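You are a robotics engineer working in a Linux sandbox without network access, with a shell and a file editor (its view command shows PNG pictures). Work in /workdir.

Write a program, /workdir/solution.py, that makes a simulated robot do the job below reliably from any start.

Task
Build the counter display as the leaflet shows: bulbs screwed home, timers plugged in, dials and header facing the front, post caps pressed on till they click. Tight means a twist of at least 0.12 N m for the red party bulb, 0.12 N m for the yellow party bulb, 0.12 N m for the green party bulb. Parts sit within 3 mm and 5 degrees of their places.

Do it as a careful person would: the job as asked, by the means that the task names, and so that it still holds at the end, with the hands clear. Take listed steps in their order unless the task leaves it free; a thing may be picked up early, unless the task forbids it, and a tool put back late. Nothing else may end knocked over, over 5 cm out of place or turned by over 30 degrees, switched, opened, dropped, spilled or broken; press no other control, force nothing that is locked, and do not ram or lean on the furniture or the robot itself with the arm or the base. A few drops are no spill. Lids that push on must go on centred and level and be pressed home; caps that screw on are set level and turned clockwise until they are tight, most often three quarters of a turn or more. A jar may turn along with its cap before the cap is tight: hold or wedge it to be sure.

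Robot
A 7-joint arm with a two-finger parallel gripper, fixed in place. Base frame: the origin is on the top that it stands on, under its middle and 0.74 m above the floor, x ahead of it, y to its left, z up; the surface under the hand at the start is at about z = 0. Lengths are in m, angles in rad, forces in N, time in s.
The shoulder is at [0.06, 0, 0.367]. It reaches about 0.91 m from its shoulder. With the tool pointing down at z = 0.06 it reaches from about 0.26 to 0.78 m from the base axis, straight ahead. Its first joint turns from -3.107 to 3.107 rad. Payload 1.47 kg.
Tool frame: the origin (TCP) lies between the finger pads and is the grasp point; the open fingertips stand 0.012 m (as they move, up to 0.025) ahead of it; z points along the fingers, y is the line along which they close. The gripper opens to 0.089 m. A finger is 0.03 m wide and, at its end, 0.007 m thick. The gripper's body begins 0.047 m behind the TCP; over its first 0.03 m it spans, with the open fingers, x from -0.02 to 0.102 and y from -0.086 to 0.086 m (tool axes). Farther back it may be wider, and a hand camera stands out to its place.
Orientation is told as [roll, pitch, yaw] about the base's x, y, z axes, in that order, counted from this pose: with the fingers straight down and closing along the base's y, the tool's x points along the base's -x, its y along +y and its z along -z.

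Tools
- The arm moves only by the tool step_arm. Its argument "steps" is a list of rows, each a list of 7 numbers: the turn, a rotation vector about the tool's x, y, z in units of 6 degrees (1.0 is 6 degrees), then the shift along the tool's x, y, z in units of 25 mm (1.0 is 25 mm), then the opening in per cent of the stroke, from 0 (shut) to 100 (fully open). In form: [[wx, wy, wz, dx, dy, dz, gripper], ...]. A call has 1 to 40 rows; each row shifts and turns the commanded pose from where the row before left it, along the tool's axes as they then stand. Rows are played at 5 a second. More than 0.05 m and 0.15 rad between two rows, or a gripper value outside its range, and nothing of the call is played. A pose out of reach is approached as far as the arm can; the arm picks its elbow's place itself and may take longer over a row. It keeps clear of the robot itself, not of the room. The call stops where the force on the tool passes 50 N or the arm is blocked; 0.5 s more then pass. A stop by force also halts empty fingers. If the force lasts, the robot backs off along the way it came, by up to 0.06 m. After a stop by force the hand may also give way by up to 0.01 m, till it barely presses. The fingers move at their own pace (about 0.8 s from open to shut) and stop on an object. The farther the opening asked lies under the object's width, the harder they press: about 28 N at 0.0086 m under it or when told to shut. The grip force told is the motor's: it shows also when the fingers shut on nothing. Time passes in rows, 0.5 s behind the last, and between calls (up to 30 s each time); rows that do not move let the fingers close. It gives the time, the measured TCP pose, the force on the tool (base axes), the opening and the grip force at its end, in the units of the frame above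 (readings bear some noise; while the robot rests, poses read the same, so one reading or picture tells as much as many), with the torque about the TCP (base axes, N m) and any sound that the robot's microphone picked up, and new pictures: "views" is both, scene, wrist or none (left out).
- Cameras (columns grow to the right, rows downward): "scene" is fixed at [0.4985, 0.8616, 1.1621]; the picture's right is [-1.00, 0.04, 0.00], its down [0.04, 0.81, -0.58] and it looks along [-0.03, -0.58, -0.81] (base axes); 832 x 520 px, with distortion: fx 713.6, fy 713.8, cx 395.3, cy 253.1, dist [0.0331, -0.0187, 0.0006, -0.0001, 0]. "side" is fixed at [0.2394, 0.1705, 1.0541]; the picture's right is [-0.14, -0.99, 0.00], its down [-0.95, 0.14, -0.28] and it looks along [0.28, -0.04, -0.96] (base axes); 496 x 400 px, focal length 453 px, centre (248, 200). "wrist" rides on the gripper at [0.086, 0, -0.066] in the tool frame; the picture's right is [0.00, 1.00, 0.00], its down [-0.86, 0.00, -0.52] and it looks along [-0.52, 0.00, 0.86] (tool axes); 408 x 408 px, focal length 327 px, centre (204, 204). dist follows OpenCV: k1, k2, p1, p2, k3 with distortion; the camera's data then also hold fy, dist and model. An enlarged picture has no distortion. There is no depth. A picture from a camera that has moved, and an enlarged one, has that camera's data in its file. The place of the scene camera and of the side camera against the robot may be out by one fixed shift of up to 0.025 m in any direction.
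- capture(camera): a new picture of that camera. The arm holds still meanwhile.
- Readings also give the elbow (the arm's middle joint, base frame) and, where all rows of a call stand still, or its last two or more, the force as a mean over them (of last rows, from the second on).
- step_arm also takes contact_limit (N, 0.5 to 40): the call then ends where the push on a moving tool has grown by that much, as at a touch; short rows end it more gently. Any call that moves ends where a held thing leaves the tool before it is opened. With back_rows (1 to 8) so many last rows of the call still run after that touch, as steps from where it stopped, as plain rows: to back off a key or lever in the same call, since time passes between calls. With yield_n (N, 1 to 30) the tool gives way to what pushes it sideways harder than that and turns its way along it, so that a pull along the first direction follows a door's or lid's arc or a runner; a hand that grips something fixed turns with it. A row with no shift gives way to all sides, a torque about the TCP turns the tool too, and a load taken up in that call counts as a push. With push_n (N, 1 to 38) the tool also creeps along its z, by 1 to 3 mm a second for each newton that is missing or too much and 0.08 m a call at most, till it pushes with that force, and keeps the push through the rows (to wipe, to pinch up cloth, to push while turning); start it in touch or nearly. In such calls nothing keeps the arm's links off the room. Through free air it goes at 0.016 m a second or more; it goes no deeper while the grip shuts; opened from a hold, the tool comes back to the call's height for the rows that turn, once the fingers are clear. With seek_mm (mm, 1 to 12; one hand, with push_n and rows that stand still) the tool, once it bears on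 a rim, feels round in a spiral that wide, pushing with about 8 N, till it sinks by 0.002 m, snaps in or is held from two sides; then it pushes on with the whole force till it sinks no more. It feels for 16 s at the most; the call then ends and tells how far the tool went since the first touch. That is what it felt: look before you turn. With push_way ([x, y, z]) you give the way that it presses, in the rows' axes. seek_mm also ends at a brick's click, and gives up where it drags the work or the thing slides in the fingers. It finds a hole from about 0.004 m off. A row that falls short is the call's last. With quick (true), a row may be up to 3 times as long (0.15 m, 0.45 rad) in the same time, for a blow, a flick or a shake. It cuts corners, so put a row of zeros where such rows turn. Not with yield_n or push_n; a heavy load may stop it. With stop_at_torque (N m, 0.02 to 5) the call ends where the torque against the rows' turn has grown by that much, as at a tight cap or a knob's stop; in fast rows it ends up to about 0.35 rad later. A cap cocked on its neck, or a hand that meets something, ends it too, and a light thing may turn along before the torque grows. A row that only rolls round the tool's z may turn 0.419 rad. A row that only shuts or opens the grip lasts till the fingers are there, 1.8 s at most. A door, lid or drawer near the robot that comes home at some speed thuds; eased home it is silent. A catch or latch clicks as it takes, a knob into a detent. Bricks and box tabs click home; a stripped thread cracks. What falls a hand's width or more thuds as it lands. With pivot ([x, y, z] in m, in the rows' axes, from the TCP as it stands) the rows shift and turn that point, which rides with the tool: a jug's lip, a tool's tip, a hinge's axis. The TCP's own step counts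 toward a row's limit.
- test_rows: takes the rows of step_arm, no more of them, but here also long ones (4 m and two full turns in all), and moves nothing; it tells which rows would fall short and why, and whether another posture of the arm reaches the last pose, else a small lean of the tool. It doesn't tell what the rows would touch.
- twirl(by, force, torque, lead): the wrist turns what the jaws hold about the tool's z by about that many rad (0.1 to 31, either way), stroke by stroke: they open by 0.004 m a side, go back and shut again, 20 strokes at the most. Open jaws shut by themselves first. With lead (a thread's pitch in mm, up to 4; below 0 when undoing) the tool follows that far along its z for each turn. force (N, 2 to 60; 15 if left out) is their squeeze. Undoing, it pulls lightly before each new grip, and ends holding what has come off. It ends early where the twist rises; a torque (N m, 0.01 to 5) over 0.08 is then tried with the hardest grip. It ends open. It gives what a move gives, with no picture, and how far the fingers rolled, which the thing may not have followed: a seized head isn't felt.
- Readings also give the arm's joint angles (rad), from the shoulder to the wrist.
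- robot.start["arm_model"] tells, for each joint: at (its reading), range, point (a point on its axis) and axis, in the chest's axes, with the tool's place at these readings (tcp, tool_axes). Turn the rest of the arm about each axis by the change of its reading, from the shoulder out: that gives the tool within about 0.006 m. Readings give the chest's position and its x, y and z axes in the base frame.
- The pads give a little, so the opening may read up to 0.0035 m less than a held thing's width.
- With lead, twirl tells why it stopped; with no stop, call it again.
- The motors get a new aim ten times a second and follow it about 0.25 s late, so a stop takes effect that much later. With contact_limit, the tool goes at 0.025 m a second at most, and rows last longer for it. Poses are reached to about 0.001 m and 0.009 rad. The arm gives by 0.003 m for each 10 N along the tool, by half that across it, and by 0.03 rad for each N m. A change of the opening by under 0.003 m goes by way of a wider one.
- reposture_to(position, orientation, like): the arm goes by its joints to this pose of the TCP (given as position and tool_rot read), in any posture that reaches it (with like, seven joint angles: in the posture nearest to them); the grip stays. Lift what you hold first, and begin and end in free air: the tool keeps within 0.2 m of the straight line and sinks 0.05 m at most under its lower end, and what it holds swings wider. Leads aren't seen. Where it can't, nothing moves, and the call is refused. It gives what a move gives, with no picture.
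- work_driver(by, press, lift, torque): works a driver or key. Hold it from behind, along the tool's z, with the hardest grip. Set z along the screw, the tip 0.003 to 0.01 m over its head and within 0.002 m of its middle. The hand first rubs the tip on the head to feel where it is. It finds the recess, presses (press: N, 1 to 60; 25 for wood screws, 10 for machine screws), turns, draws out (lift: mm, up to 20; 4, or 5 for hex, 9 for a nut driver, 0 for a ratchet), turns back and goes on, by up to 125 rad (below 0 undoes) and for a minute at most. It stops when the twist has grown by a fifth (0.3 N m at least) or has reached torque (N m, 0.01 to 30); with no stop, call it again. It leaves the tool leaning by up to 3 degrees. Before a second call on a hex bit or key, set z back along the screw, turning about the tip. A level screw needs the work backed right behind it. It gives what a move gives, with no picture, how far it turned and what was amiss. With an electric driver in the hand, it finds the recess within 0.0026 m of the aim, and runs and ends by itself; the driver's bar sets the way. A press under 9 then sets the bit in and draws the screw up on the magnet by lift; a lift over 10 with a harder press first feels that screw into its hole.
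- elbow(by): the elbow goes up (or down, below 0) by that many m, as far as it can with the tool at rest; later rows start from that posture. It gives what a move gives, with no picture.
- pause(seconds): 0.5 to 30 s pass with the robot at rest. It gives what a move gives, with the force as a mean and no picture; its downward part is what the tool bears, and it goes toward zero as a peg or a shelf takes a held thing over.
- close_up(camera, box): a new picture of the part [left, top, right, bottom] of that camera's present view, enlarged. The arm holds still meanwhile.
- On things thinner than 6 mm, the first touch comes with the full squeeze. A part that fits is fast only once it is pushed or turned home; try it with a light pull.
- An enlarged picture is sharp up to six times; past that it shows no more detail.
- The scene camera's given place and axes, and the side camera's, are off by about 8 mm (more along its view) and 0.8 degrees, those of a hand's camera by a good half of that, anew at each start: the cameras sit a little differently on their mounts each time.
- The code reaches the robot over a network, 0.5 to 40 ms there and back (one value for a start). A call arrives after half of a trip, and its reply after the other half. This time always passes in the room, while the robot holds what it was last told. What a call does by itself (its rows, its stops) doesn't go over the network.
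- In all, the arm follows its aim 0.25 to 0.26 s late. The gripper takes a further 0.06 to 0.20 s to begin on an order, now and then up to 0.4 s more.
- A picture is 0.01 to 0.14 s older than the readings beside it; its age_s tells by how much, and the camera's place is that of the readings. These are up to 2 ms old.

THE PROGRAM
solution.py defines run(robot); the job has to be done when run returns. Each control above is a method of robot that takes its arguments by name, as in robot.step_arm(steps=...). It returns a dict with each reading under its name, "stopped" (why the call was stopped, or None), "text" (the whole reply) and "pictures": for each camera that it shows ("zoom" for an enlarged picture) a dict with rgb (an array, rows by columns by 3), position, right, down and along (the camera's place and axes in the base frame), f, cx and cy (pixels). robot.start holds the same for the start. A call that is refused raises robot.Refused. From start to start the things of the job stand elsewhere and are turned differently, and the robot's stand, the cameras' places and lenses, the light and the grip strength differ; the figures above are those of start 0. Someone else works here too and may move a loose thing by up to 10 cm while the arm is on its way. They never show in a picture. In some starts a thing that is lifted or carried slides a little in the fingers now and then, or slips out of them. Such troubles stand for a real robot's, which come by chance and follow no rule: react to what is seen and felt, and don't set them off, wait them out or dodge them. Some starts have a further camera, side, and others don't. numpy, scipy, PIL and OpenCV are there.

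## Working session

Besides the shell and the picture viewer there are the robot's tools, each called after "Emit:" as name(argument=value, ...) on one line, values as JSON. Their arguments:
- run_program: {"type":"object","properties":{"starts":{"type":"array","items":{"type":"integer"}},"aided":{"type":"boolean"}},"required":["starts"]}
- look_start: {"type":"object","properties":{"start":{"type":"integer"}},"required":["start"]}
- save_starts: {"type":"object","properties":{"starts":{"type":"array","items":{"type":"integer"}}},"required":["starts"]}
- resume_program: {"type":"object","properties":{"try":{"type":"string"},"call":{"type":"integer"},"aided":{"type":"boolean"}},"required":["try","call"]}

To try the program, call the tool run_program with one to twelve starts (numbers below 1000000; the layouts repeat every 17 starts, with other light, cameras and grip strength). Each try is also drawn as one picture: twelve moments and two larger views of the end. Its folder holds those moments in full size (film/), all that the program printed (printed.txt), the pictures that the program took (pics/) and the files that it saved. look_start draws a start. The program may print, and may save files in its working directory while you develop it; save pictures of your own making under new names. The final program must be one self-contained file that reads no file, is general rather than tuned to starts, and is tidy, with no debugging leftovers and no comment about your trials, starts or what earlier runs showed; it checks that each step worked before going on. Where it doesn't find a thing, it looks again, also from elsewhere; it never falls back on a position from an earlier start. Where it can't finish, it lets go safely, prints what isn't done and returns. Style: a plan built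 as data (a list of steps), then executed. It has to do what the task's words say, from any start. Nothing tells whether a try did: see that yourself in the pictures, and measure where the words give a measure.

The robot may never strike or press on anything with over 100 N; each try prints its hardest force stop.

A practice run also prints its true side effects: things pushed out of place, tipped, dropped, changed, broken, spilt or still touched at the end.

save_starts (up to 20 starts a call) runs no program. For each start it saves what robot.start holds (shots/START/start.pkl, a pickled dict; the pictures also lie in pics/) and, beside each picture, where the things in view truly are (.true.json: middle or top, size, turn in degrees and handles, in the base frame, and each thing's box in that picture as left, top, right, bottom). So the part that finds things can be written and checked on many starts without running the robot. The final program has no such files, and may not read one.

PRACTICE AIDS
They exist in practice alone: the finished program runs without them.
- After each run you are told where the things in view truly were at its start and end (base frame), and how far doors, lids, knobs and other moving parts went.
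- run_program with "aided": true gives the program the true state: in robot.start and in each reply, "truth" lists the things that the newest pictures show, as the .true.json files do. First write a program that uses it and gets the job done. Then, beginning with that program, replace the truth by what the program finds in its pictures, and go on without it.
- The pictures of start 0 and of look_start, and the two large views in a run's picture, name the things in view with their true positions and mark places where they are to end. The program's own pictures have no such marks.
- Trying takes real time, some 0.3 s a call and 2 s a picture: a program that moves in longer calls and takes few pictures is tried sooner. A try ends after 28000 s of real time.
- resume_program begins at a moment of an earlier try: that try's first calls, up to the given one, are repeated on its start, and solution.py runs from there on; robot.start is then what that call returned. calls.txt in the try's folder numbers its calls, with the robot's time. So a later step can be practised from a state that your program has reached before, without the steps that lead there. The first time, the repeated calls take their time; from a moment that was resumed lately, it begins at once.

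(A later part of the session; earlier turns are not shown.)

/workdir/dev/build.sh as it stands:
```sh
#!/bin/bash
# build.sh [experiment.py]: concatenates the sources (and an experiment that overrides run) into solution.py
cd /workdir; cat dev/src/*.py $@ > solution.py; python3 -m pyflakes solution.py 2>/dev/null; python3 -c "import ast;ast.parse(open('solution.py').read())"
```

```bash
cd /workdir; python3 -c "import mujoco" 2>&1 | tail -1; cat dev/plan_test.py dev/plan_map.py; ls runs/052_start227/*.pkl | grep "d01[45]" | tr '\n' ' '; sed -n 1,110p dev/src/30_vision.py
```

```text
from util import *
class R:
    def __init__(s,n): s.start=pickle.load(open(f'/workdir/shots/{n}/start.pkl','rb'))
def make(n):
    b=Builder(R(n),make_plan());b.arm.can_reach=lambda T:True;b.eyes.lay_out(true_kit(n),HOMES)
    def no(*a): pass
    b.eyes.review=no;return b
def desc(b,r):
    p,g,s=r;return 'lean %d seat %d w%d d%.0f%s'%(round(tilt_of(g.on(p.pose)@DOWN)/DEG),round(tilt_of(g.tool@DOWN)/DEG),1000*g.width,g.cost*10,'' if s is None else ' STOP %s %s tilt %d'%(type(p.kind).__name__,(1000*apply(inv(b.cell.kit),s[:3,3])[:2]).round(),tilt_of(s)/DEG))
def through(b,step,part=None):
    out=[]
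    for k in range(6):
        t=time.time()
        try: r=b.choose(step)
        except Trouble as e: out.append('FAIL');break
        out.append(desc(b,r)+' (%.0fs)'%(time.time()-t))
        if r[2] is None: break
        r[0].pose=r[2]
    else: out.append('LOOP')
    return out,r[0] if 'FAIL' not in out else None
if __name__=='__main__':
  for n in map(int,sys.argv[1:]):
    b=make(n);print('layout',n,end=': ')
    for step in b.plan:
        out,p=through(b,step);print(step.title.split()[-1],*out,end=' | ')
        if p: p.pose=step.goal(b.cell.kit);p.fitted=True
        if step.finish=='screw_home':
            globe=apply(raised(step.goal(b.cell.kit),.006),step.kind.anchor);o=azimuth(globe-b.arm.chain.shoulder)
            T=np.array([hand_pose(globe,o+s) for s in (1.5,0,-1.5,-2)]);q,ok=b.arm.chain.solve(T)
            print('screw',ok.all(),'%.0f'%(1000*room(T,hand_balls(.056),b.cell.blocks(p)).min()),len(b.cell.exits(raised(T[0],.06),q[0],hand_balls(.056),b.cell.blocks())),end=' | ')
    print()
"""map of where a lying part can be recovered from: plan_map.py STEP LAYOUT"""
from plan_test import *
i=int(sys.argv[1]);rng=np.random.default_rng(0)
for n in map(int,sys.argv[2:]):
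    b=make(n);plan=b.plan;print('layout',n)
    for s,p in zip(plan[:i],b.cell.parts): p.pose=s.goal(b.cell.kit);p.fitted=True;s.state='done'
    step=plan[i];p=b.cell.parts[i];keep=[q.pose for q in b.cell.parts]
    for y in np.arange(-.07,-.2,-.02):
        row=''
        for x in np.arange(.08,.46,.04):
            for q,T in zip(b.cell.parts,keep): q.pose=T
            at=apply(b.cell.kit,(x,y,0));lev=b.cell.level(at)
            for _ in range(30):
                p.pose=pose((*at[:2],lev),rng.uniform(0,7)*Z)@step.kind.rests[1][1]
                if room(p.pose[None],p.kind.balls,b.cell.props(p,lev))[0]>0: break
            else: row+=' #';continue
            step.part=p;r=through(b,step)[0];row+=' X' if 'FAIL' in r or 'LOOP' in r else ' %d'%len(r)
        print('%4d'%round(1000*y),row,flush=True)
runs/052_start227/d0142_spot2.pkl runs/052_start227/d0144_study2.pkl runs/052_start227/d0148_spot2.pkl runs/052_start227/d0150_spot2.pkl runs/052_start227/d0152_spot2.pkl runs/052_start227/d0154_spot2.pkl runs/052_start227/d0156_spot2.pkl runs/052_start227/d0158_spot2.pkl # ---------------------------------------------------------------- fitting shapes to pictures

BRIGHT = np.ones(3) / 3


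class View:
    """A picture, its camera, and the blocks that may stand between the camera and what it looks at."""

    def __init__(self, picture, mount=np.eye(4), balance=1.0):
        self.rgb = (picture['rgb'] * balance).astype(np.float32)
        self.size = np.array(self.rgb.shape[1::-1])
        self.given = camera_pose(picture)
        self.pose = self.given @ mount
        self.focal = np.array([picture['f'], picture.get('fy', picture['f'])])
        self.centre = np.array([picture['cx'], picture['cy']]) - 0.5
        self.bend = np.array(picture.get('dist', (0.0, 0.0)))[:2]
        self.screens = []

    def pixels(self, points):
        """Where points given in the camera's frame show."""
        flat = points[..., :2] / np.maximum(points[..., 2:], 1e-3)
        r2 = np.minimum((flat * flat).sum(-1, keepdims=True), 1)
        return self.centre + self.focal * flat * (1 + self.bend[0] * r2 + self.bend[1] * r2 * r2)

    def project(self, points):
        return self.pixels(apply(inv(self.pose), points))

    def on_level(self, pixels, height):
        """The points at that height which show at the pixels."""
        flat = (np.asarray(pixels) - self.centre) / self.focal
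        r2 = (flat * flat).sum(-1, keepdims=True)
        rays = np.concatenate([flat / (1 + self.bend[0] * r2 + self.bend[1] * r2 * r2), np.ones_like(r2)], axis=-1)
        eye, rays = self.pose[:3, 3], rays @ self.pose[:3, :3].T
        return eye + rays * (height - eye[2]) / np.minimum(rays[..., 2:], -1e-3)

    def inside(self, pixels, border=1):
        return ((pixels >= border) & (pixels <= self.size - 1 - border)).all(-1)

    def colours(self, pixels):
        flat = pixels.reshape(len(pixels), -1, 2).astype(np.float32)
        found = cv2.remap(self.rgb, flat, None, cv2.INTER_LINEAR, borderMode=cv2.BORDER_REPLICATE)
        return found.reshape(*pixels.shape[:-1], 3)

    def look_up(self, image, points):
        """Values of a one-channel image at points of the base frame; 0 outside the picture."""
        pixels = self.project(points)
        column, row = np.moveaxis(np.clip(np.rint(pixels), 0, self.size - 1).astype(int), -1, 0)
        return image[row, column] * self.inside(pixels)

    def sees(self, points):
        return self.inside(self.project(points), 3) & ~screened(self.pose[:3, 3], points, self.screens)

    def box_around(self, points, border=6):
        """A box for close_up that holds the points."""
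        pixels = self.project(points)
        low, high = pixels.min(0) - border, pixels.max(0) + border
        half = np.minimum(self.size * max(((high - low) / self.size).max(), 1 / 6), self.size) / 2
        middle = np.clip((low + high) / 2, half, self.size - half)
        return np.rint(np.r_[middle - half, middle + half]).astype(int).tolist()


def screened(eye, points, blocks):
    """Which of the points are hidden from the eye by a block."""
    if not blocks:
        return np.zeros(len(points), bool)
    poses, halves, roundings = map(np.array, zip(*blocks))
    origins, ways = (eye - poses[:, None, :3, 3]) @ poses[:, :3, :3], (points - eye) @ poses[:, :3, :3]
    ways[np.abs(ways) < 1e-9] = 1e-9
    middle, half = -origins / ways, (halves + roundings[:, None])[:, None] / np.abs(ways)
    end = 1 - 0.002 / norm(points - eye, axis=1)
    return (np.maximum((middle - half).max(2), 0) < np.minimum((middle + half).min(2), end)).any(0)


def meeting(views, pixels, near):
    """The point that shows at these pixels of the views; as far as they leave that open, it keeps near a given one."""
    normal, known = 0.01 * np.eye(3), 0.01 * near
    for view, pixel in zip(views, pixels):
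        eye = view.pose[:3, 3]
        way = unit(view.on_level(pixel, 0) - eye)
        across = np.eye(3) - np.outer(way, way)
        normal, known = normal + across, known + across @ eye
    return np.linalg.solve(normal, known)


# An edge is a row of 13 numbers: a point, the edge's direction there, a direction that leads out of the shape, the
# mix of red, green and blue that is stronger inside than outside, and 1 if that mix may just as well be weaker.
NO_EDGES = np.zeros((0, 13))


def edges(points, along, outward, mix, either=0):
    count = len(points)
    return np.hstack([np.broadcast_to(part, (count, width))
                      for part, width in ((points, 3), (along, 3), (outward, 3), (mix, 3), (either, 1))])


def line(a, b, outward, mix, count, trim=0.12, either=0):
    a, b = np.array(a, float), np.array(b, float)
    return edges(a + np.linspace(trim, 1 - trim, count)[:, None] * (b - a), unit(b - a), outward, mix, either)


def ring(centre, radius, mix, count, normal=Z, either=0):
    first = unit(np.cross(normal, X if abs(normal[0]) < 0.9 else Y))
    angles = np.arange(count)[:, None] * 2 * np.pi / count
    outward = np.cos(angles) * first + np.sin(angles) * np.cross(normal, first)
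    return edges(np.add(centre, radius * outward), np.cross(normal, outward), outward, mix, either)


def frame(centre, half_x, half_y, mix, count, trim=0.15):
    """The four sides of a level rectangle."""
    return np.vstack([line(np.add(centre, out - along), np.add(centre, out + along), unit(out), mix, count, trim)
```

```bash
cd /workdir; bash dev/build.sh; wc -l dev/src/*.py solution.py; cat dev/src/80_build.py dev/src/90_main.py
```

```text
    99 dev/src/00_head.py
   171 dev/src/10_kin.py
   120 dev/src/20_arm.py
   281 dev/src/30_vision.py
   109 dev/src/40_kit.py
   404 dev/src/50_parts.py
   205 dev/src/60_cell.py
   491 dev/src/70_eyes.py
   508 dev/src/80_build.py
    51 dev/src/90_main.py
  2439 solution.py
  4878 total
# ---------------------------------------------------------------- handling the parts

@dataclass
class Step:
    """Which kind of part goes where, and the methods that start it in its seat and bring it home.

    `mouth` is its pose in the kit frame as it enters its seat.
    """
    title: str
    kind: Kind
    mouth: np.ndarray
    start: str
    finish: str
    part: Part = None
    state: str = 'open'

    def goal(self, kit):
        return raised(kit @ self.mouth, -self.kind.sunk)


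class Builder:
    HOVER, LIFT = 0.06, 0.04
    FROM_RACK = 8.0

    def __init__(self, robot, plan):
        self.plan = plan
        self.arm = Arm(robot)
        self.cell = Cell(self.arm)
        self.eyes = Eyes(self.cell)
        self.grip = self.taken_from = None

    def perform(self, step, tries=10):
        """Carries out a step, trying again when something goes wrong; True once it is seen to be done."""
        lost = False
        while tries > 0:
            try:
                if lost:
                    lost = False
                    self.eyes.retrace(step.part, (self.taken_from, raised(self.cell.kit @ step.mouth, -step.kind.fall)))
                    step.state = 'started' if self.is_in_seat(step) else 'open'
                if step.state == 'open':
                    if not (self.cell.held and self.cell.held.kind is step.kind):
                        self.fetch(step)
                    getattr(self, step.start)(step)
                if step.state == 'started':
                    getattr(self, step.finish)(step)
                self.confirm(step)
                return True
            except Trouble as trouble:
                print(f'{step.title}: {trouble}')
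                tries -= 4 if isinstance(trouble, Stumped) else 1
                if isinstance(trouble, Lost):
                    self.release()
                    lost, step.part.seen = True, False
        if self.cell.held:
            self.set_down(self.taken_from)
        return False

    def is_in_seat(self, step):
        """Whether the part was seen standing in its seat, if not all the way down."""
        part, kind = step.part, step.kind
        goal = kind.nearest(step.goal(self.cell.kit), part.pose)
        x, y, z = apply(inv(goal), part.pose[:3, 3])
        return part.seen and np.hypot(x, y) < 0.004 and z < kind.sunk and apart(goal, part.pose)[1] < 20 * DEG

    def confirm(self, step):
        """Looks whether the part is home.  If not, it is due for another push, or for a new start."""
        part, goal = step.part, step.goal(self.cell.kit)
        part.fitted = self.eyes.inspect(part, goal)
        if part.fitted and step.state != 'started':
            step.state = 'done'
            return
        if not part.seen:
            self.eyes.refind_plinth()
            self.eyes.search(part)
        worth_a_push = self.is_in_seat(step) and (step.state != 'pressed' or step.kind.clicks)
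        step.state = 'started' if worth_a_push else 'open'
        raise Trouble('it does not sit in its place')

    def look_over(self):
        """Checks the whole display once more, and puts back what has left its seat.

        Nothing is taken out any more, since other parts may rest on it.  The posts are largely hidden by now; the caps
        show where they are.
        """
        cell = self.cell
        cell.open_to(STROKE)
        views = [self.eyes.look_at(apply(cell.kit, 0.1 * Z), 0.4, azimuth(cell.kit[:, 0]) + side, 35 * DEG, margin=0.04)
                 for side in (-30 * DEG, -150 * DEG)]
        for step in self.plan:
            if isinstance(step.kind, Post) or self.eyes.shows_home(step.part, step.goal(cell.kit), views):
                continue
            with contextlib.suppress(Trouble):
                self.confirm(step)
            if step.part.seen and norm(step.part.place - apply(step.goal(cell.kit), step.kind.anchor)) > 0.015:
                self.perform(step)

    def stand_back(self):
        """Lays down what is still in the hand, and takes the hand away from the display."""
        if self.cell.held:
            self.set_down(self.taken_from)
        if self.cell.kit is not None:
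            self.eyes.look_at(apply(self.cell.kit, 0.1 * Z), 0.4, margin=0.06)

    # ------------------------------------------------------------ picking up

    def rate_grips(self, part, grips, places, taking=False):
        """What each grip costs on each short way of the part (n, m, 4, 4), at whose start the hand comes or goes."""
        costs = np.zeros((len(grips), len(places)))
        openings = np.array([(grip.opening if taking else grip.width + 0.009, grip.width) for grip in grips])
        tools = np.array([grip.on(places) if taking else places @ grip.tool for grip in grips])
        for opening, width in np.unique(openings, axis=0):
            rows = (openings == (opening, width)).all(1)
            paths = tools[rows].reshape(-1, *places.shape[1:])
            paths = np.concatenate([paths[:, :1] @ pose(-self.HOVER * Z), paths], axis=1)
            balls = np.vstack([hand_balls(opening), finger_balls(width)])
            costs[rows] = self.cell.rate(paths, balls, self.cell.blocks(part)).reshape(-1, len(places))
        leans = tilt_of(tools[:, :, 0] @ DOWN)
        return costs + 0.5 * leans + leans ** 2

    def seatings(self, step, part, grips):
        """The ways to seat a part (its pose at the mouth, its leading corner, its way out), and their costs."""
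        kind, ways, extras = step.kind, [], []
        corners = sorted({corner for grip in grips for corner in grip.corners})
        for (turn, extra), corner in itertools.product([(turn, 0) for turn in kind.alike] + kind.makeshifts, corners):
            mouth = self.cell.kit @ step.mouth @ turn
            extras.append([extra if corner in grip.corners else np.inf for grip in grips])
            ways.append((mouth, corner, [raised(mouth, -kind.depth), mouth @ kind.entering(corner, 0, -0.005),
                                         mouth @ kind.entering(corner, 0, kind.outlook)]))
        return ways, self.rate_grips(part, grips, np.array([way[2] for way in ways])) + np.transpose(extras)

    def lifts(self, poses):
        return np.stack([poses, raised(poses, self.LIFT)], axis=1)

    def takings(self, part):
        """The ways to take a part up: the cost, its pose, and the grip."""
        poses = part.kind.righted(part.pose) @ np.array(part.kind.alike)
        costs = self.rate_grips(part, part.kind.grips, self.lifts(poses), True)
        return [(row.min() + grip.cost, poses[row.argmin()], grip)
                for row, grip in zip(costs, part.kind.grips) if np.isfinite(row.min())]

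    def direct_moves(self, step, part, takings):
        """Moves that lead straight to the seat: the cost, the part, its pose, the grip, and its pose at the end."""
        if not takings:
            return []
        ways, costs = self.seatings(step, part, [grip for *_, grip in takings])
        return [(cost + row.min(), part, T, grip, ways[row.argmin()][2][0])
                for (cost, T, grip), row in zip(takings, costs)]

    def stopovers(self, step, part, takings):
        """Moves that put the part down where it can be taken up for its seat, or else nearer to upright."""
        kind, moves = step.kind, []
        seatings, racks = self.seatings(step, part, kind.grips)[1].min(1), self.cell.free_racks(part)
        if len(racks):
            rackings = self.rate_grips(part, kind.grips, self.lifts(racks)).min(1)
            seatings = np.minimum(seatings, self.FROM_RACK + rackings)
        seatings += [grip.cost for grip in kind.grips]
        for effort, rest, spots in self.resting_places(part):
            def handiest(offers, count):
                offers = [(cost + lean, T, grip, rest @ turn) for cost, T, grip in offers for turn in kind.alike
                          if (lean := tilt_of(rest @ turn @ grip.tool @ DOWN)) < 62 * DEG and np.isfinite(cost)]
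                return sorted(offers, key=lambda offer: offer[0])[:count]

            layings, onward = handiest(takings, 180 // len(spots)), np.full(len(spots), effort)
            for cost, _, grip, lying in handiest(zip(seatings, seatings, kind.grips), 12 * bool(layings)):
                onward = np.minimum(onward, cost + self.rate_grips(part, [grip], self.lifts(spots @ lying), True)[0])
            for cost, T, grip, lying in layings:
                row = self.rate_grips(part, [grip], self.lifts(spots @ lying))[0] + onward
                moves.append((cost + row.min(), part, T, grip, spots[row.argmin()] @ lying))
        return moves

    def resting_places(self, part):
        """The ways to put a part down: what it may cost to go on from there, its pose at a spot, and the spots."""
        spots, racks = self.cell.free_spots(part), self.cell.free_racks(part)
        return ([(20.0 + 6 * stage, rest, spots) for stage, rest in part.kind.rests if stage in part.kind.steady]
                + [(self.FROM_RACK, np.eye(4), racks)] * bool(len(racks)))

    def clearings(self, _, part, takings):
        """Moves that put a loose neighbour elsewhere, if it bars ways to take the part, alone or with others."""
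        cell, parts, moves = self.cell, self.cell.parts, []
        near = [other for other in parts
                if other.seen and not other.fitted and 0 < norm((other.place - part.place)[:2]) < 0.15]

        def ways_without(others):
            cell.parts = [each for each in parts if each not in others]
            count, cell.parts = len(self.takings(part)), parts
            return count

        gains = [ways_without([other]) - len(takings) for other in near]
        if not any(gains):
            gains = [ways_without(near) - ways_without(set(near) - {other}) for other in near]
        for other, gain in zip(near, gains):
            steps = [step for step in self.plan if step.kind is other.kind and step.state != 'done']
            if gain > 0 and steps:
                moves += [(cost - 3 * np.log(gain), *move)
                          for cost, *move in self.stopovers(steps[0], other, self.takings(other))
                          if apart(move[-1], other.pose)[0] > 0.05]
        return moves

    def choose(self, step):
        """The part to take next, the grip, and where to put it down if it is not to go straight to the step's seat.

        Where the hand has missed again and again, it first makes room.
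        """
        parts = [part for part in self.cell.parts if part.kind is step.kind and not part.fitted]
        parts = [step.part] if step.part in parts else parts
        for part in parts:
            if not part.seen:
                self.eyes.search(part)
        takings = {part: self.takings(part) for part in parts if part.seen}
        planners = [self.direct_moves, self.stopovers, self.clearings]
        if sum(norm(miss[:3, 3] - part.place) < 0.07 for miss, _ in self.cell.misses for part in takings) > 3:
            planners, self.cell.misses = [self.clearings] + planners[:2], []
        for plan_moves in planners:
            moves = [move for part, ways in takings.items() for move in plan_moves(step, part, ways)]
            for cost, part, T, grip, end in sorted(moves, key=lambda move: move[0])[:40]:
                if np.isfinite(cost) and self.arm.can_reach(grip.on(T)) and self.arm.can_reach(end @ grip.tool):
                    part.pose = T
                    return part, grip, None if plan_moves == self.direct_moves else end
        step.part = None
        for part in takings:
            self.eyes.review(part.place)
        raise Stumped('there is no way to take hold of it' if takings else 'it is nowhere to be seen')

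    def fetch(self, step):
        """Picks a part up in a grip that will do for its seat."""
        cell, eyes = self.cell, self.eyes
        if cell.held:
            self.set_down(self.taken_from)
        if isinstance(step.kind, Card):
            eyes.face(next(part for part in cell.parts if part.kind is step.kind))
        hidden = False
        for _ in range(8):
            part, grip, stopover = self.choose(step)
            planned = part.pose
            cell.open_to(grip.opening)
            cell.travel(grip.on(planned) @ pose(-self.HOVER * Z))
            view = eyes.view()
            if not (eyes.track(part, view) or hidden):
                eyes.search(part, view)
                hidden = part.seen and is_near(part.kind.nearest(part.pose, planned), planned, 0.005, 0.15)
            elif is_near(grip.on(planned), grip.on(part.kind.righted(part.pose)), 0.006, 0.12):
                step.part, part.seen, hidden = part, True, False
                self.take(part, grip)
                if stopover is None:
                    return
                self.set_down(stopover)
        raise Trouble('it does not keep still')

    def take(self, part, grip):
        part.pose = part.kind.righted(part.pose)
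        arm, target = self.arm, grip.on(part.pose)
        complaint = 'the hand met something on its way to the part'
        if arm.move(target @ pose(-0.05 * Z), target, pace=0.005, contact_limit=4):
            if carried(target[None], finger_balls(grip.width))[0, :, 2].min() < self.cell.level(part.place) + 0.006:
                arm.move(raised(target, -0.007), pace=0.001, contact_limit=2)
                arm.glide(raised(arm.tool, tip_reach(grip.width) - tip_reach(grip.opening) + 0.0003))
                target[2, 3] = arm.tool[2, 3]
            hold = pose(apply(inv(arm.tool), target[:3, 3]) * (1, 0, 1)) @ inv(grip.tool)
            arm.set_opening(0.0)
            complaint = 'the fingers did not close on the part'
            if 0.55 * grip.width < arm.gap < grip.width + 0.003:
                self.grip, self.taken_from, arm.width = grip, part.pose @ spin(X, grip.tip), grip.width
                self.cell.carry(part, hold)
                if arm.move(raised(arm.tool, self.LIFT), pace=0.005, contact_limit=14):
                    return
                complaint = 'the part is stuck'
                self.release()
            arm.set_opening(grip.opening)
        self.cell.misses.append((target, 3))
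        arm.glide(target @ pose(-self.HOVER * Z), pace=0.01)
        self.eyes.review(part.place)
        raise Trouble(complaint)

    # ------------------------------------------------------------ putting down

    def put(self, *poses, **options):
        """Moves the held part through poses; True if nothing stopped it."""
        return self.arm.move(*(T @ inv(self.cell.hold) for T in poses), **options)

    def sunk(self, mouth):
        return mouth[2, 3] - (self.arm.tool @ self.cell.hold)[2, 3]

    def release(self):
        """Notes that the hand is empty."""
        self.cell.held.pose, self.arm.width = self.arm.tool @ self.cell.hold, 0.0
        self.cell.carry(None, None)

    def let_go(self):
        self.release()
        self.arm.set_opening(self.grip.width + 0.009)
        self.withdraw()

    def withdraw(self):
        arm = self.arm
        goal = arm.tool @ pose(-0.055 * Z)
        arm.glide(goal, pace=0.015)
        if apart(arm.tool, goal)[0] > 0.004:
            arm.glide(goal, pace=0.015)

    def feel(self):
        """Lets the held part, which bears on the rim of a hole, feel round for the way in."""
        arm = self.arm
        arm.play(arm.still(2), push_n=6, seek_mm=4, push_way=(-arm.tool[2, :3]).tolist())

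    def check_hold(self, view):
        """Measures how the part lies in the hand; a card between the pads shows the camera too little for that."""
        if not self.grip.is_flat:
            self.eyes.check_hold(view, self.grip.rolls)

    def present_grip(self):
        return replace(self.grip, tool=inv(self.cell.hold))

    def set_down(self, wish):
        """Lowers the held part till it touches, and lets go: as wished if the hand can, or else where there is room."""
        part, kind = self.cell.held, self.cell.held.kind
        options = [(0, wish)] + [(effort, spot @ rest @ turn) for effort, rest, spots in self.resting_places(part)
                                 for spot in spots for turn in kind.alike]
        extras, places = map(np.array, zip(*options))
        T = places[np.argmin(self.rate_grips(part, [self.present_grip()], self.lifts(places))[0] + extras)]
        self.cell.travel(raised(T, self.LIFT) @ inv(self.cell.hold))
        self.check_hold(self.eyes.view())
        if self.put(raised(T, 0.015), pace=0.005, contact_limit=4):
            self.put(raised(T, -0.01), pace=0.002, contact_limit=3)
        if self.sunk(T) < -0.004 and tilt_of(T) < 0.3 and not self.grip.is_flat:
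            self.feel()
        self.let_go()
        part.pose = raised(part.pose, T[2, 3] - part.pose[2, 3])

    # ------------------------------------------------------------ starting a part in its seat

    def line_up(self, step):
        """Brings the held part over its seat and looks at both; gives its pose at the mouth and the leading corner."""
        cell, eyes = self.cell, self.eyes
        for _ in range(4):
            hold, kit = cell.hold, cell.kit
            ways, costs = self.seatings(step, cell.held, [self.present_grip()])
            if not np.isfinite(costs.min()):
                break
            mouth, corner, way = ways[costs.argmin()]
            cell.travel(way[-1] @ inv(hold))
            view = eyes.view()
            self.check_hold(view)
            if not eyes.check_plinth(view):
                eyes.refind_plinth()
            elif is_near(hold, cell.hold, 0.008, 0.06):
                return cell.kit @ inv(kit) @ mouth, corner
        self.set_down(self.taken_from)
        raise Trouble('it lies badly in the hand')

    def push_in(self, step, mouth):
        """Pushes the part down as far as it goes with the force that suits it."""
        arm, kind = self.arm, step.kind
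        if kind.depth - self.sunk(mouth) > 0.015:
            arm.move(raised(arm.tool, self.sunk(mouth) - kind.depth + 0.005), pace=0.005, contact_limit=kind.push)
        for _ in range(3):
            arm.move(raised(arm.tool, self.sunk(mouth) - kind.depth - 0.012), pace=0.002, contact_limit=kind.push)
            if self.sunk(mouth) > kind.depth - (0.008 if kind.clicks else 0.002):
                break

    def back_out(self, mouth):
        """Lifts the part off a seat that it does not enter, and notes that the hand fared badly there."""
        self.cell.misses.append((raised(mouth, -self.cell.held.kind.depth) @ self.grip.tool, 1))
        self.arm.glide(raised(self.arm.tool, max(self.sunk(mouth), 0) + 0.03), pace=0.008)

    def lower_in(self, step):
        """Lowers the held part into the mouth of its seat, feeling for it if need be, and pushes it in."""
        arm, kind = self.arm, step.kind
        arm.clicked = False
        for aside in (0, 0.0007, -0.0007):
            mouth = self.line_up(step)[0] @ pose(aside * Y)
            if self.put(raised(mouth, 0.007), pace=0.005, contact_limit=kind.touch + 2):
                for _ in range(2):
                    if self.sunk(mouth) < -0.003:
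                        self.put(raised(mouth, -kind.probe), pace=0.0015, contact_limit=kind.touch)
            if self.sunk(mouth) < kind.bite:
                self.feel()
            if self.sunk(mouth) > kind.bite:
                self.push_in(step, mouth)
            if kind.bite < self.sunk(mouth) < kind.depth + 0.009 or (kind.clicks and arm.clicked):
                step.state = 'home' if (arm.clicked if kind.clicks else kind.depth == kind.sunk) else 'started'
                return self.let_go()
            self.back_out(mouth)
        self.set_down(self.taken_from)
        raise Trouble('it does not find its seat')

    def ease_in(self, step):
        """Lowers the header level into both grooves.

        A corner that catches would turn it in the fingers, so it goes in short steps, and aside if it starts to twist.
        """
        arm, kind = self.arm, step.kind
        mouth, idle, top, twists = self.line_up(step)[0], arm.torque, 0.024, 0

        def twist():
            return (arm.torque - idle) @ mouth[:3, 1]

        for x, y in ((0, 0), (1, 0), (0, 1), (0, -1), (2, 0), (1, 1), (1, -1), (-1, 0), (3, 0)):
            aim = mouth @ pose((x * np.copysign(0.003, twists), y * 0.0025, 0))
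            if all(self.put(raised(aim, height), contact_limit=kind.touch) and abs(twist()) < 0.12
                   for height in np.arange(top, -kind.probe, -0.002)):
                self.push_in(step, mouth)
                break
            twists += twist()
            arm.glide(raised(arm.tool, 0.007))
            top = -self.sunk(mouth)
        if self.sunk(mouth) > kind.bite:
            step.state = 'home'
            return self.let_go()
        self.back_out(mouth)
        self.set_down(self.taken_from)
        raise Trouble('it does not find its grooves')

    def hook_in(self, step):
        """Hooks one lower corner of a ticket into its slot, brings it up to the slot's end, levels it and lowers it."""
        arm, kind = self.arm, step.kind
        if 0 in self.grip.corners:
            return self.lower_in(step)
        mouth, corner = self.line_up(step)

        def hang(inset, height, slope=1.0, **options):
            return self.put(pose(aside * mouth[:3, 1]) @ mouth @ kind.entering(corner, inset, height, slope), **options)

        def corner_place():
            x, _, z = apply(inv(mouth) @ arm.tool @ self.cell.hold, corner * kind.HALF * X)
            return kind.HALF - corner * x, z

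        def is_at_end(stops):
            """The farther a stop is from where the slot should end, the more often it has to recur."""
            repeats = sum(abs(stop - stops[-1]) < 0.0005 + kind.SLACK / 4 for stop in stops)
            return repeats > np.searchsorted((0.0008, 0.0015 + kind.SLACK), abs(stops[-1]))

        height, clear, stops = -kind.HOOK, 0.008, []
        for aside in (0, 0.001, -0.001, 0):
            if hang(0.004, clear, pace=0.005, contact_limit=5) and hang(0.004, height, pace=0.0015, contact_limit=3.5):
                break
            clear = corner_place()[1] + 0.006
        else:
            # A corner that is stopped wherever it is tried has met the slot's bottom: the ticket hangs that much lower.
            slide = corner_place()[1] + kind.depth
            if slide < 0.02:
                self.cell.carry(self.cell.held, inv(arm.tool) @ raised(arm.tool @ self.cell.hold, -slide))
            height = corner_place()[1] + 0.004
            hang(0.004, height)
        for force in np.arange(1.6, 3.7, 0.4):
            if hang(-0.007 - 2 * kind.SLACK, height, pace=0.0007, contact_limit=force):
                break
            stops.append(corner_place()[0] + kind.SLACK)
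            if is_at_end(stops):
                hang(stops[-1], height, 0, turn=kind.SLOPE / 10, contact_limit=4)
                hang(stops[-1], 0.003 - kind.depth, 0, pace=0.002, contact_limit=4)
                if self.sunk(mouth) > 0.002:
                    self.push_in(step, mouth)
                if self.sunk(mouth) > kind.bite:
                    step.state = 'home'
                    return self.let_go()
                break
        self.back_out(mouth)
        self.set_down(self.taken_from)
        raise Trouble('it does not find its slot')

    # ------------------------------------------------------------ bringing a part home

    def press_home(self, step):
        """Presses on the middle of the part's top with the tips of the shut fingers."""
        arm, cell, kind = self.arm, self.cell, step.kind
        cell.open_to(0.0)
        top = apply(step.goal(np.eye(4)), kind.top)
        leans = [spin(axis, lean) for axis in (X, Y) for lean in both_ways(0, 12, 24, 36)]
        tools = np.array([cell.kit @ hand_pose(top, side) @ lean @ pose(-tip_reach(0) * Z)
                          for side in (0, np.pi) for lean in leans])
        costs = cell.rate(np.stack([raised(tools, 0.04), tools], axis=1), hand_balls(0), cell.blocks(step.part), -0.002)
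        tool = tools[np.argmin(costs + 3 * tilt_of(tools @ DOWN))]
        above = raised(tool, 0.025 + step.part.pose[2, 3] - step.goal(cell.kit)[2, 3])
        cell.travel(above)
        arm.move(raised(tool, -0.01), pace=0.003, contact_limit=4)
        arm.move(raised(tool, -0.02), pace=0.001, contact_limit=kind.press - 6)
        step.state, step.part.pose = 'pressed', step.goal(cell.kit)
        arm.glide(raised(above, 0.02), pace=0.015)
        cell.open_to(0.06)

    def screw_home(self, step):
        """Turns a bulb clockwise, stroke by stroke, till it is tight; the camera keeps away from the robot."""
        arm, cell, kind = self.arm, self.cell, step.kind
        swing, wide, firm, twist = 1.5, 2 * kind.RADIUS + 0.012, 2 * kind.RADIUS - 0.0045, 0.2
        globe = apply(raised(step.goal(cell.kit), 0.006), kind.anchor)
        tool = hand_pose(globe, azimuth(globe - arm.chain.shoulder) + swing)
        cell.open_to(wide)
        cell.travel(raised(tool, self.HOVER))
        arm.picture()
        if not arm.move(tool, pace=0.005, contact_limit=4):
            self.withdraw()
            return
        for _ in range(9):
            arm.opening = firm
            nudge_in = [[0, 0, 0, 0, 0, 0.0007 / 0.025, arm.per_cent()]]
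            tight = not arm.play(arm.still() + nudge_in + arm.roll(2 * swing, 0.2), stop_at_torque=twist)
            tight = tight and not arm.play(arm.roll(0.5, 0.04), stop_at_torque=twist)
            arm.set_opening(wide)
            if tight:
                step.state, step.part.pose = 'home', step.goal(cell.kit)
                return self.withdraw()
            back = wrap(azimuth(tool[:, 0]) - azimuth(arm.tool[:, 0]) - swing) + swing
            arm.play(arm.roll(-back, 0.4))
            arm.glide(tool)
        self.withdraw()


# ---------------------------------------------------------------- the job

BULBS = {'red': Bulb(RED), 'yellow': Bulb(YELLOW), 'green': Bulb(GREEN)}
TICKETS = {'red': Ticket(RED), 'yellow': Ticket(YELLOW), 'green': Ticket(GREEN)}
TIMER, POST, HEADER, CAP = Timer(), Post(), Header(BLUE), Cap(ORANGE)
SIDES = ('left', 'right')
POST_TOP = PLINTH_TOP + Post.LENGTH

# The places that the kit board has for its parts; they only tell where to look first.
HOMES = ([(BULBS[colour], pose((0.245, y, BOARD_TOP))) for colour, y in zip(BULBS, (0.16, -0.02, 0.07))]
         + [(TIMER, pose((0.36, y, BOARD_TOP + 0.003))) for y in (0.015, 0.145)]
         + [(TICKETS[colour], pose(foot)) for colour, foot in zip(TICKETS, TICKET_RACKS)]
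         + [(POST, pose((-0.325, y, BOARD_TOP))) for y in (0.03, 0.13)]
         + [(HEADER, pose((-0.395, 0.09, BOARD_TOP), np.pi / 2 * Z))]
         + [(CAP, pose((x, -0.045, BOARD_TOP))) for x in (-0.31, -0.24)])


def make_plan():
    """The leaflet's steps in their order."""
    return ([Step(f'screw in the {colour} bulb', BULBS[colour], pose(top), 'lower_in', 'screw_home')
             for colour, top in zip(BULBS, LAMPS)]
            + [Step(f'plug in the {side} timer', TIMER, pose(top), 'lower_in', 'press_home')
               for side, top in zip(SIDES, OUTLETS)]
            + [Step(f'slot in the {colour} ticket', TICKETS[colour], pose(top), 'hook_in', 'press_home')
               for colour, top in zip(TICKETS, SLOTS)]
            + [Step(f'stand up the {side} post', POST, pose(top) @ turn, 'lower_in', 'press_home')
               for side, top, turn in zip(SIDES, SLEEVES, turns(2))]
            + [Step('slide in the header', HEADER, pose((0, SLEEVES[0][1], POST_TOP)), 'ease_in', 'press_home')]
            + [Step(f'press on the {side} cap', CAP, pose((*top[:2], POST_TOP)), 'lower_in', 'press_home')
               for side, top in zip(SIDES, SLEEVES)])


def build(builder):
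    """Goes through the plan.  Among parts of one sort, one that gives trouble gets another turn after the others."""
    builder.eyes.survey(HOMES)
    for _, steps in itertools.groupby(builder.plan, lambda step: type(step.kind)):
        troubled = [step for step in list(steps) if not builder.perform(step)]
        if not all(builder.perform(step) for step in troubled):
            return
    builder.look_over()


def run(robot):
    builder = Builder(robot, make_plan())
    for stage in (build, Builder.stand_back):
        try:
            stage(builder)
        except (Trouble, robot.Refused) as trouble:
            print(f'Stopped: {trouble}')
    left = [step.title for step in builder.plan if step.state != 'done']
    print('Not done: ' + '; '.join(left) if left else 'The display is built.')
```

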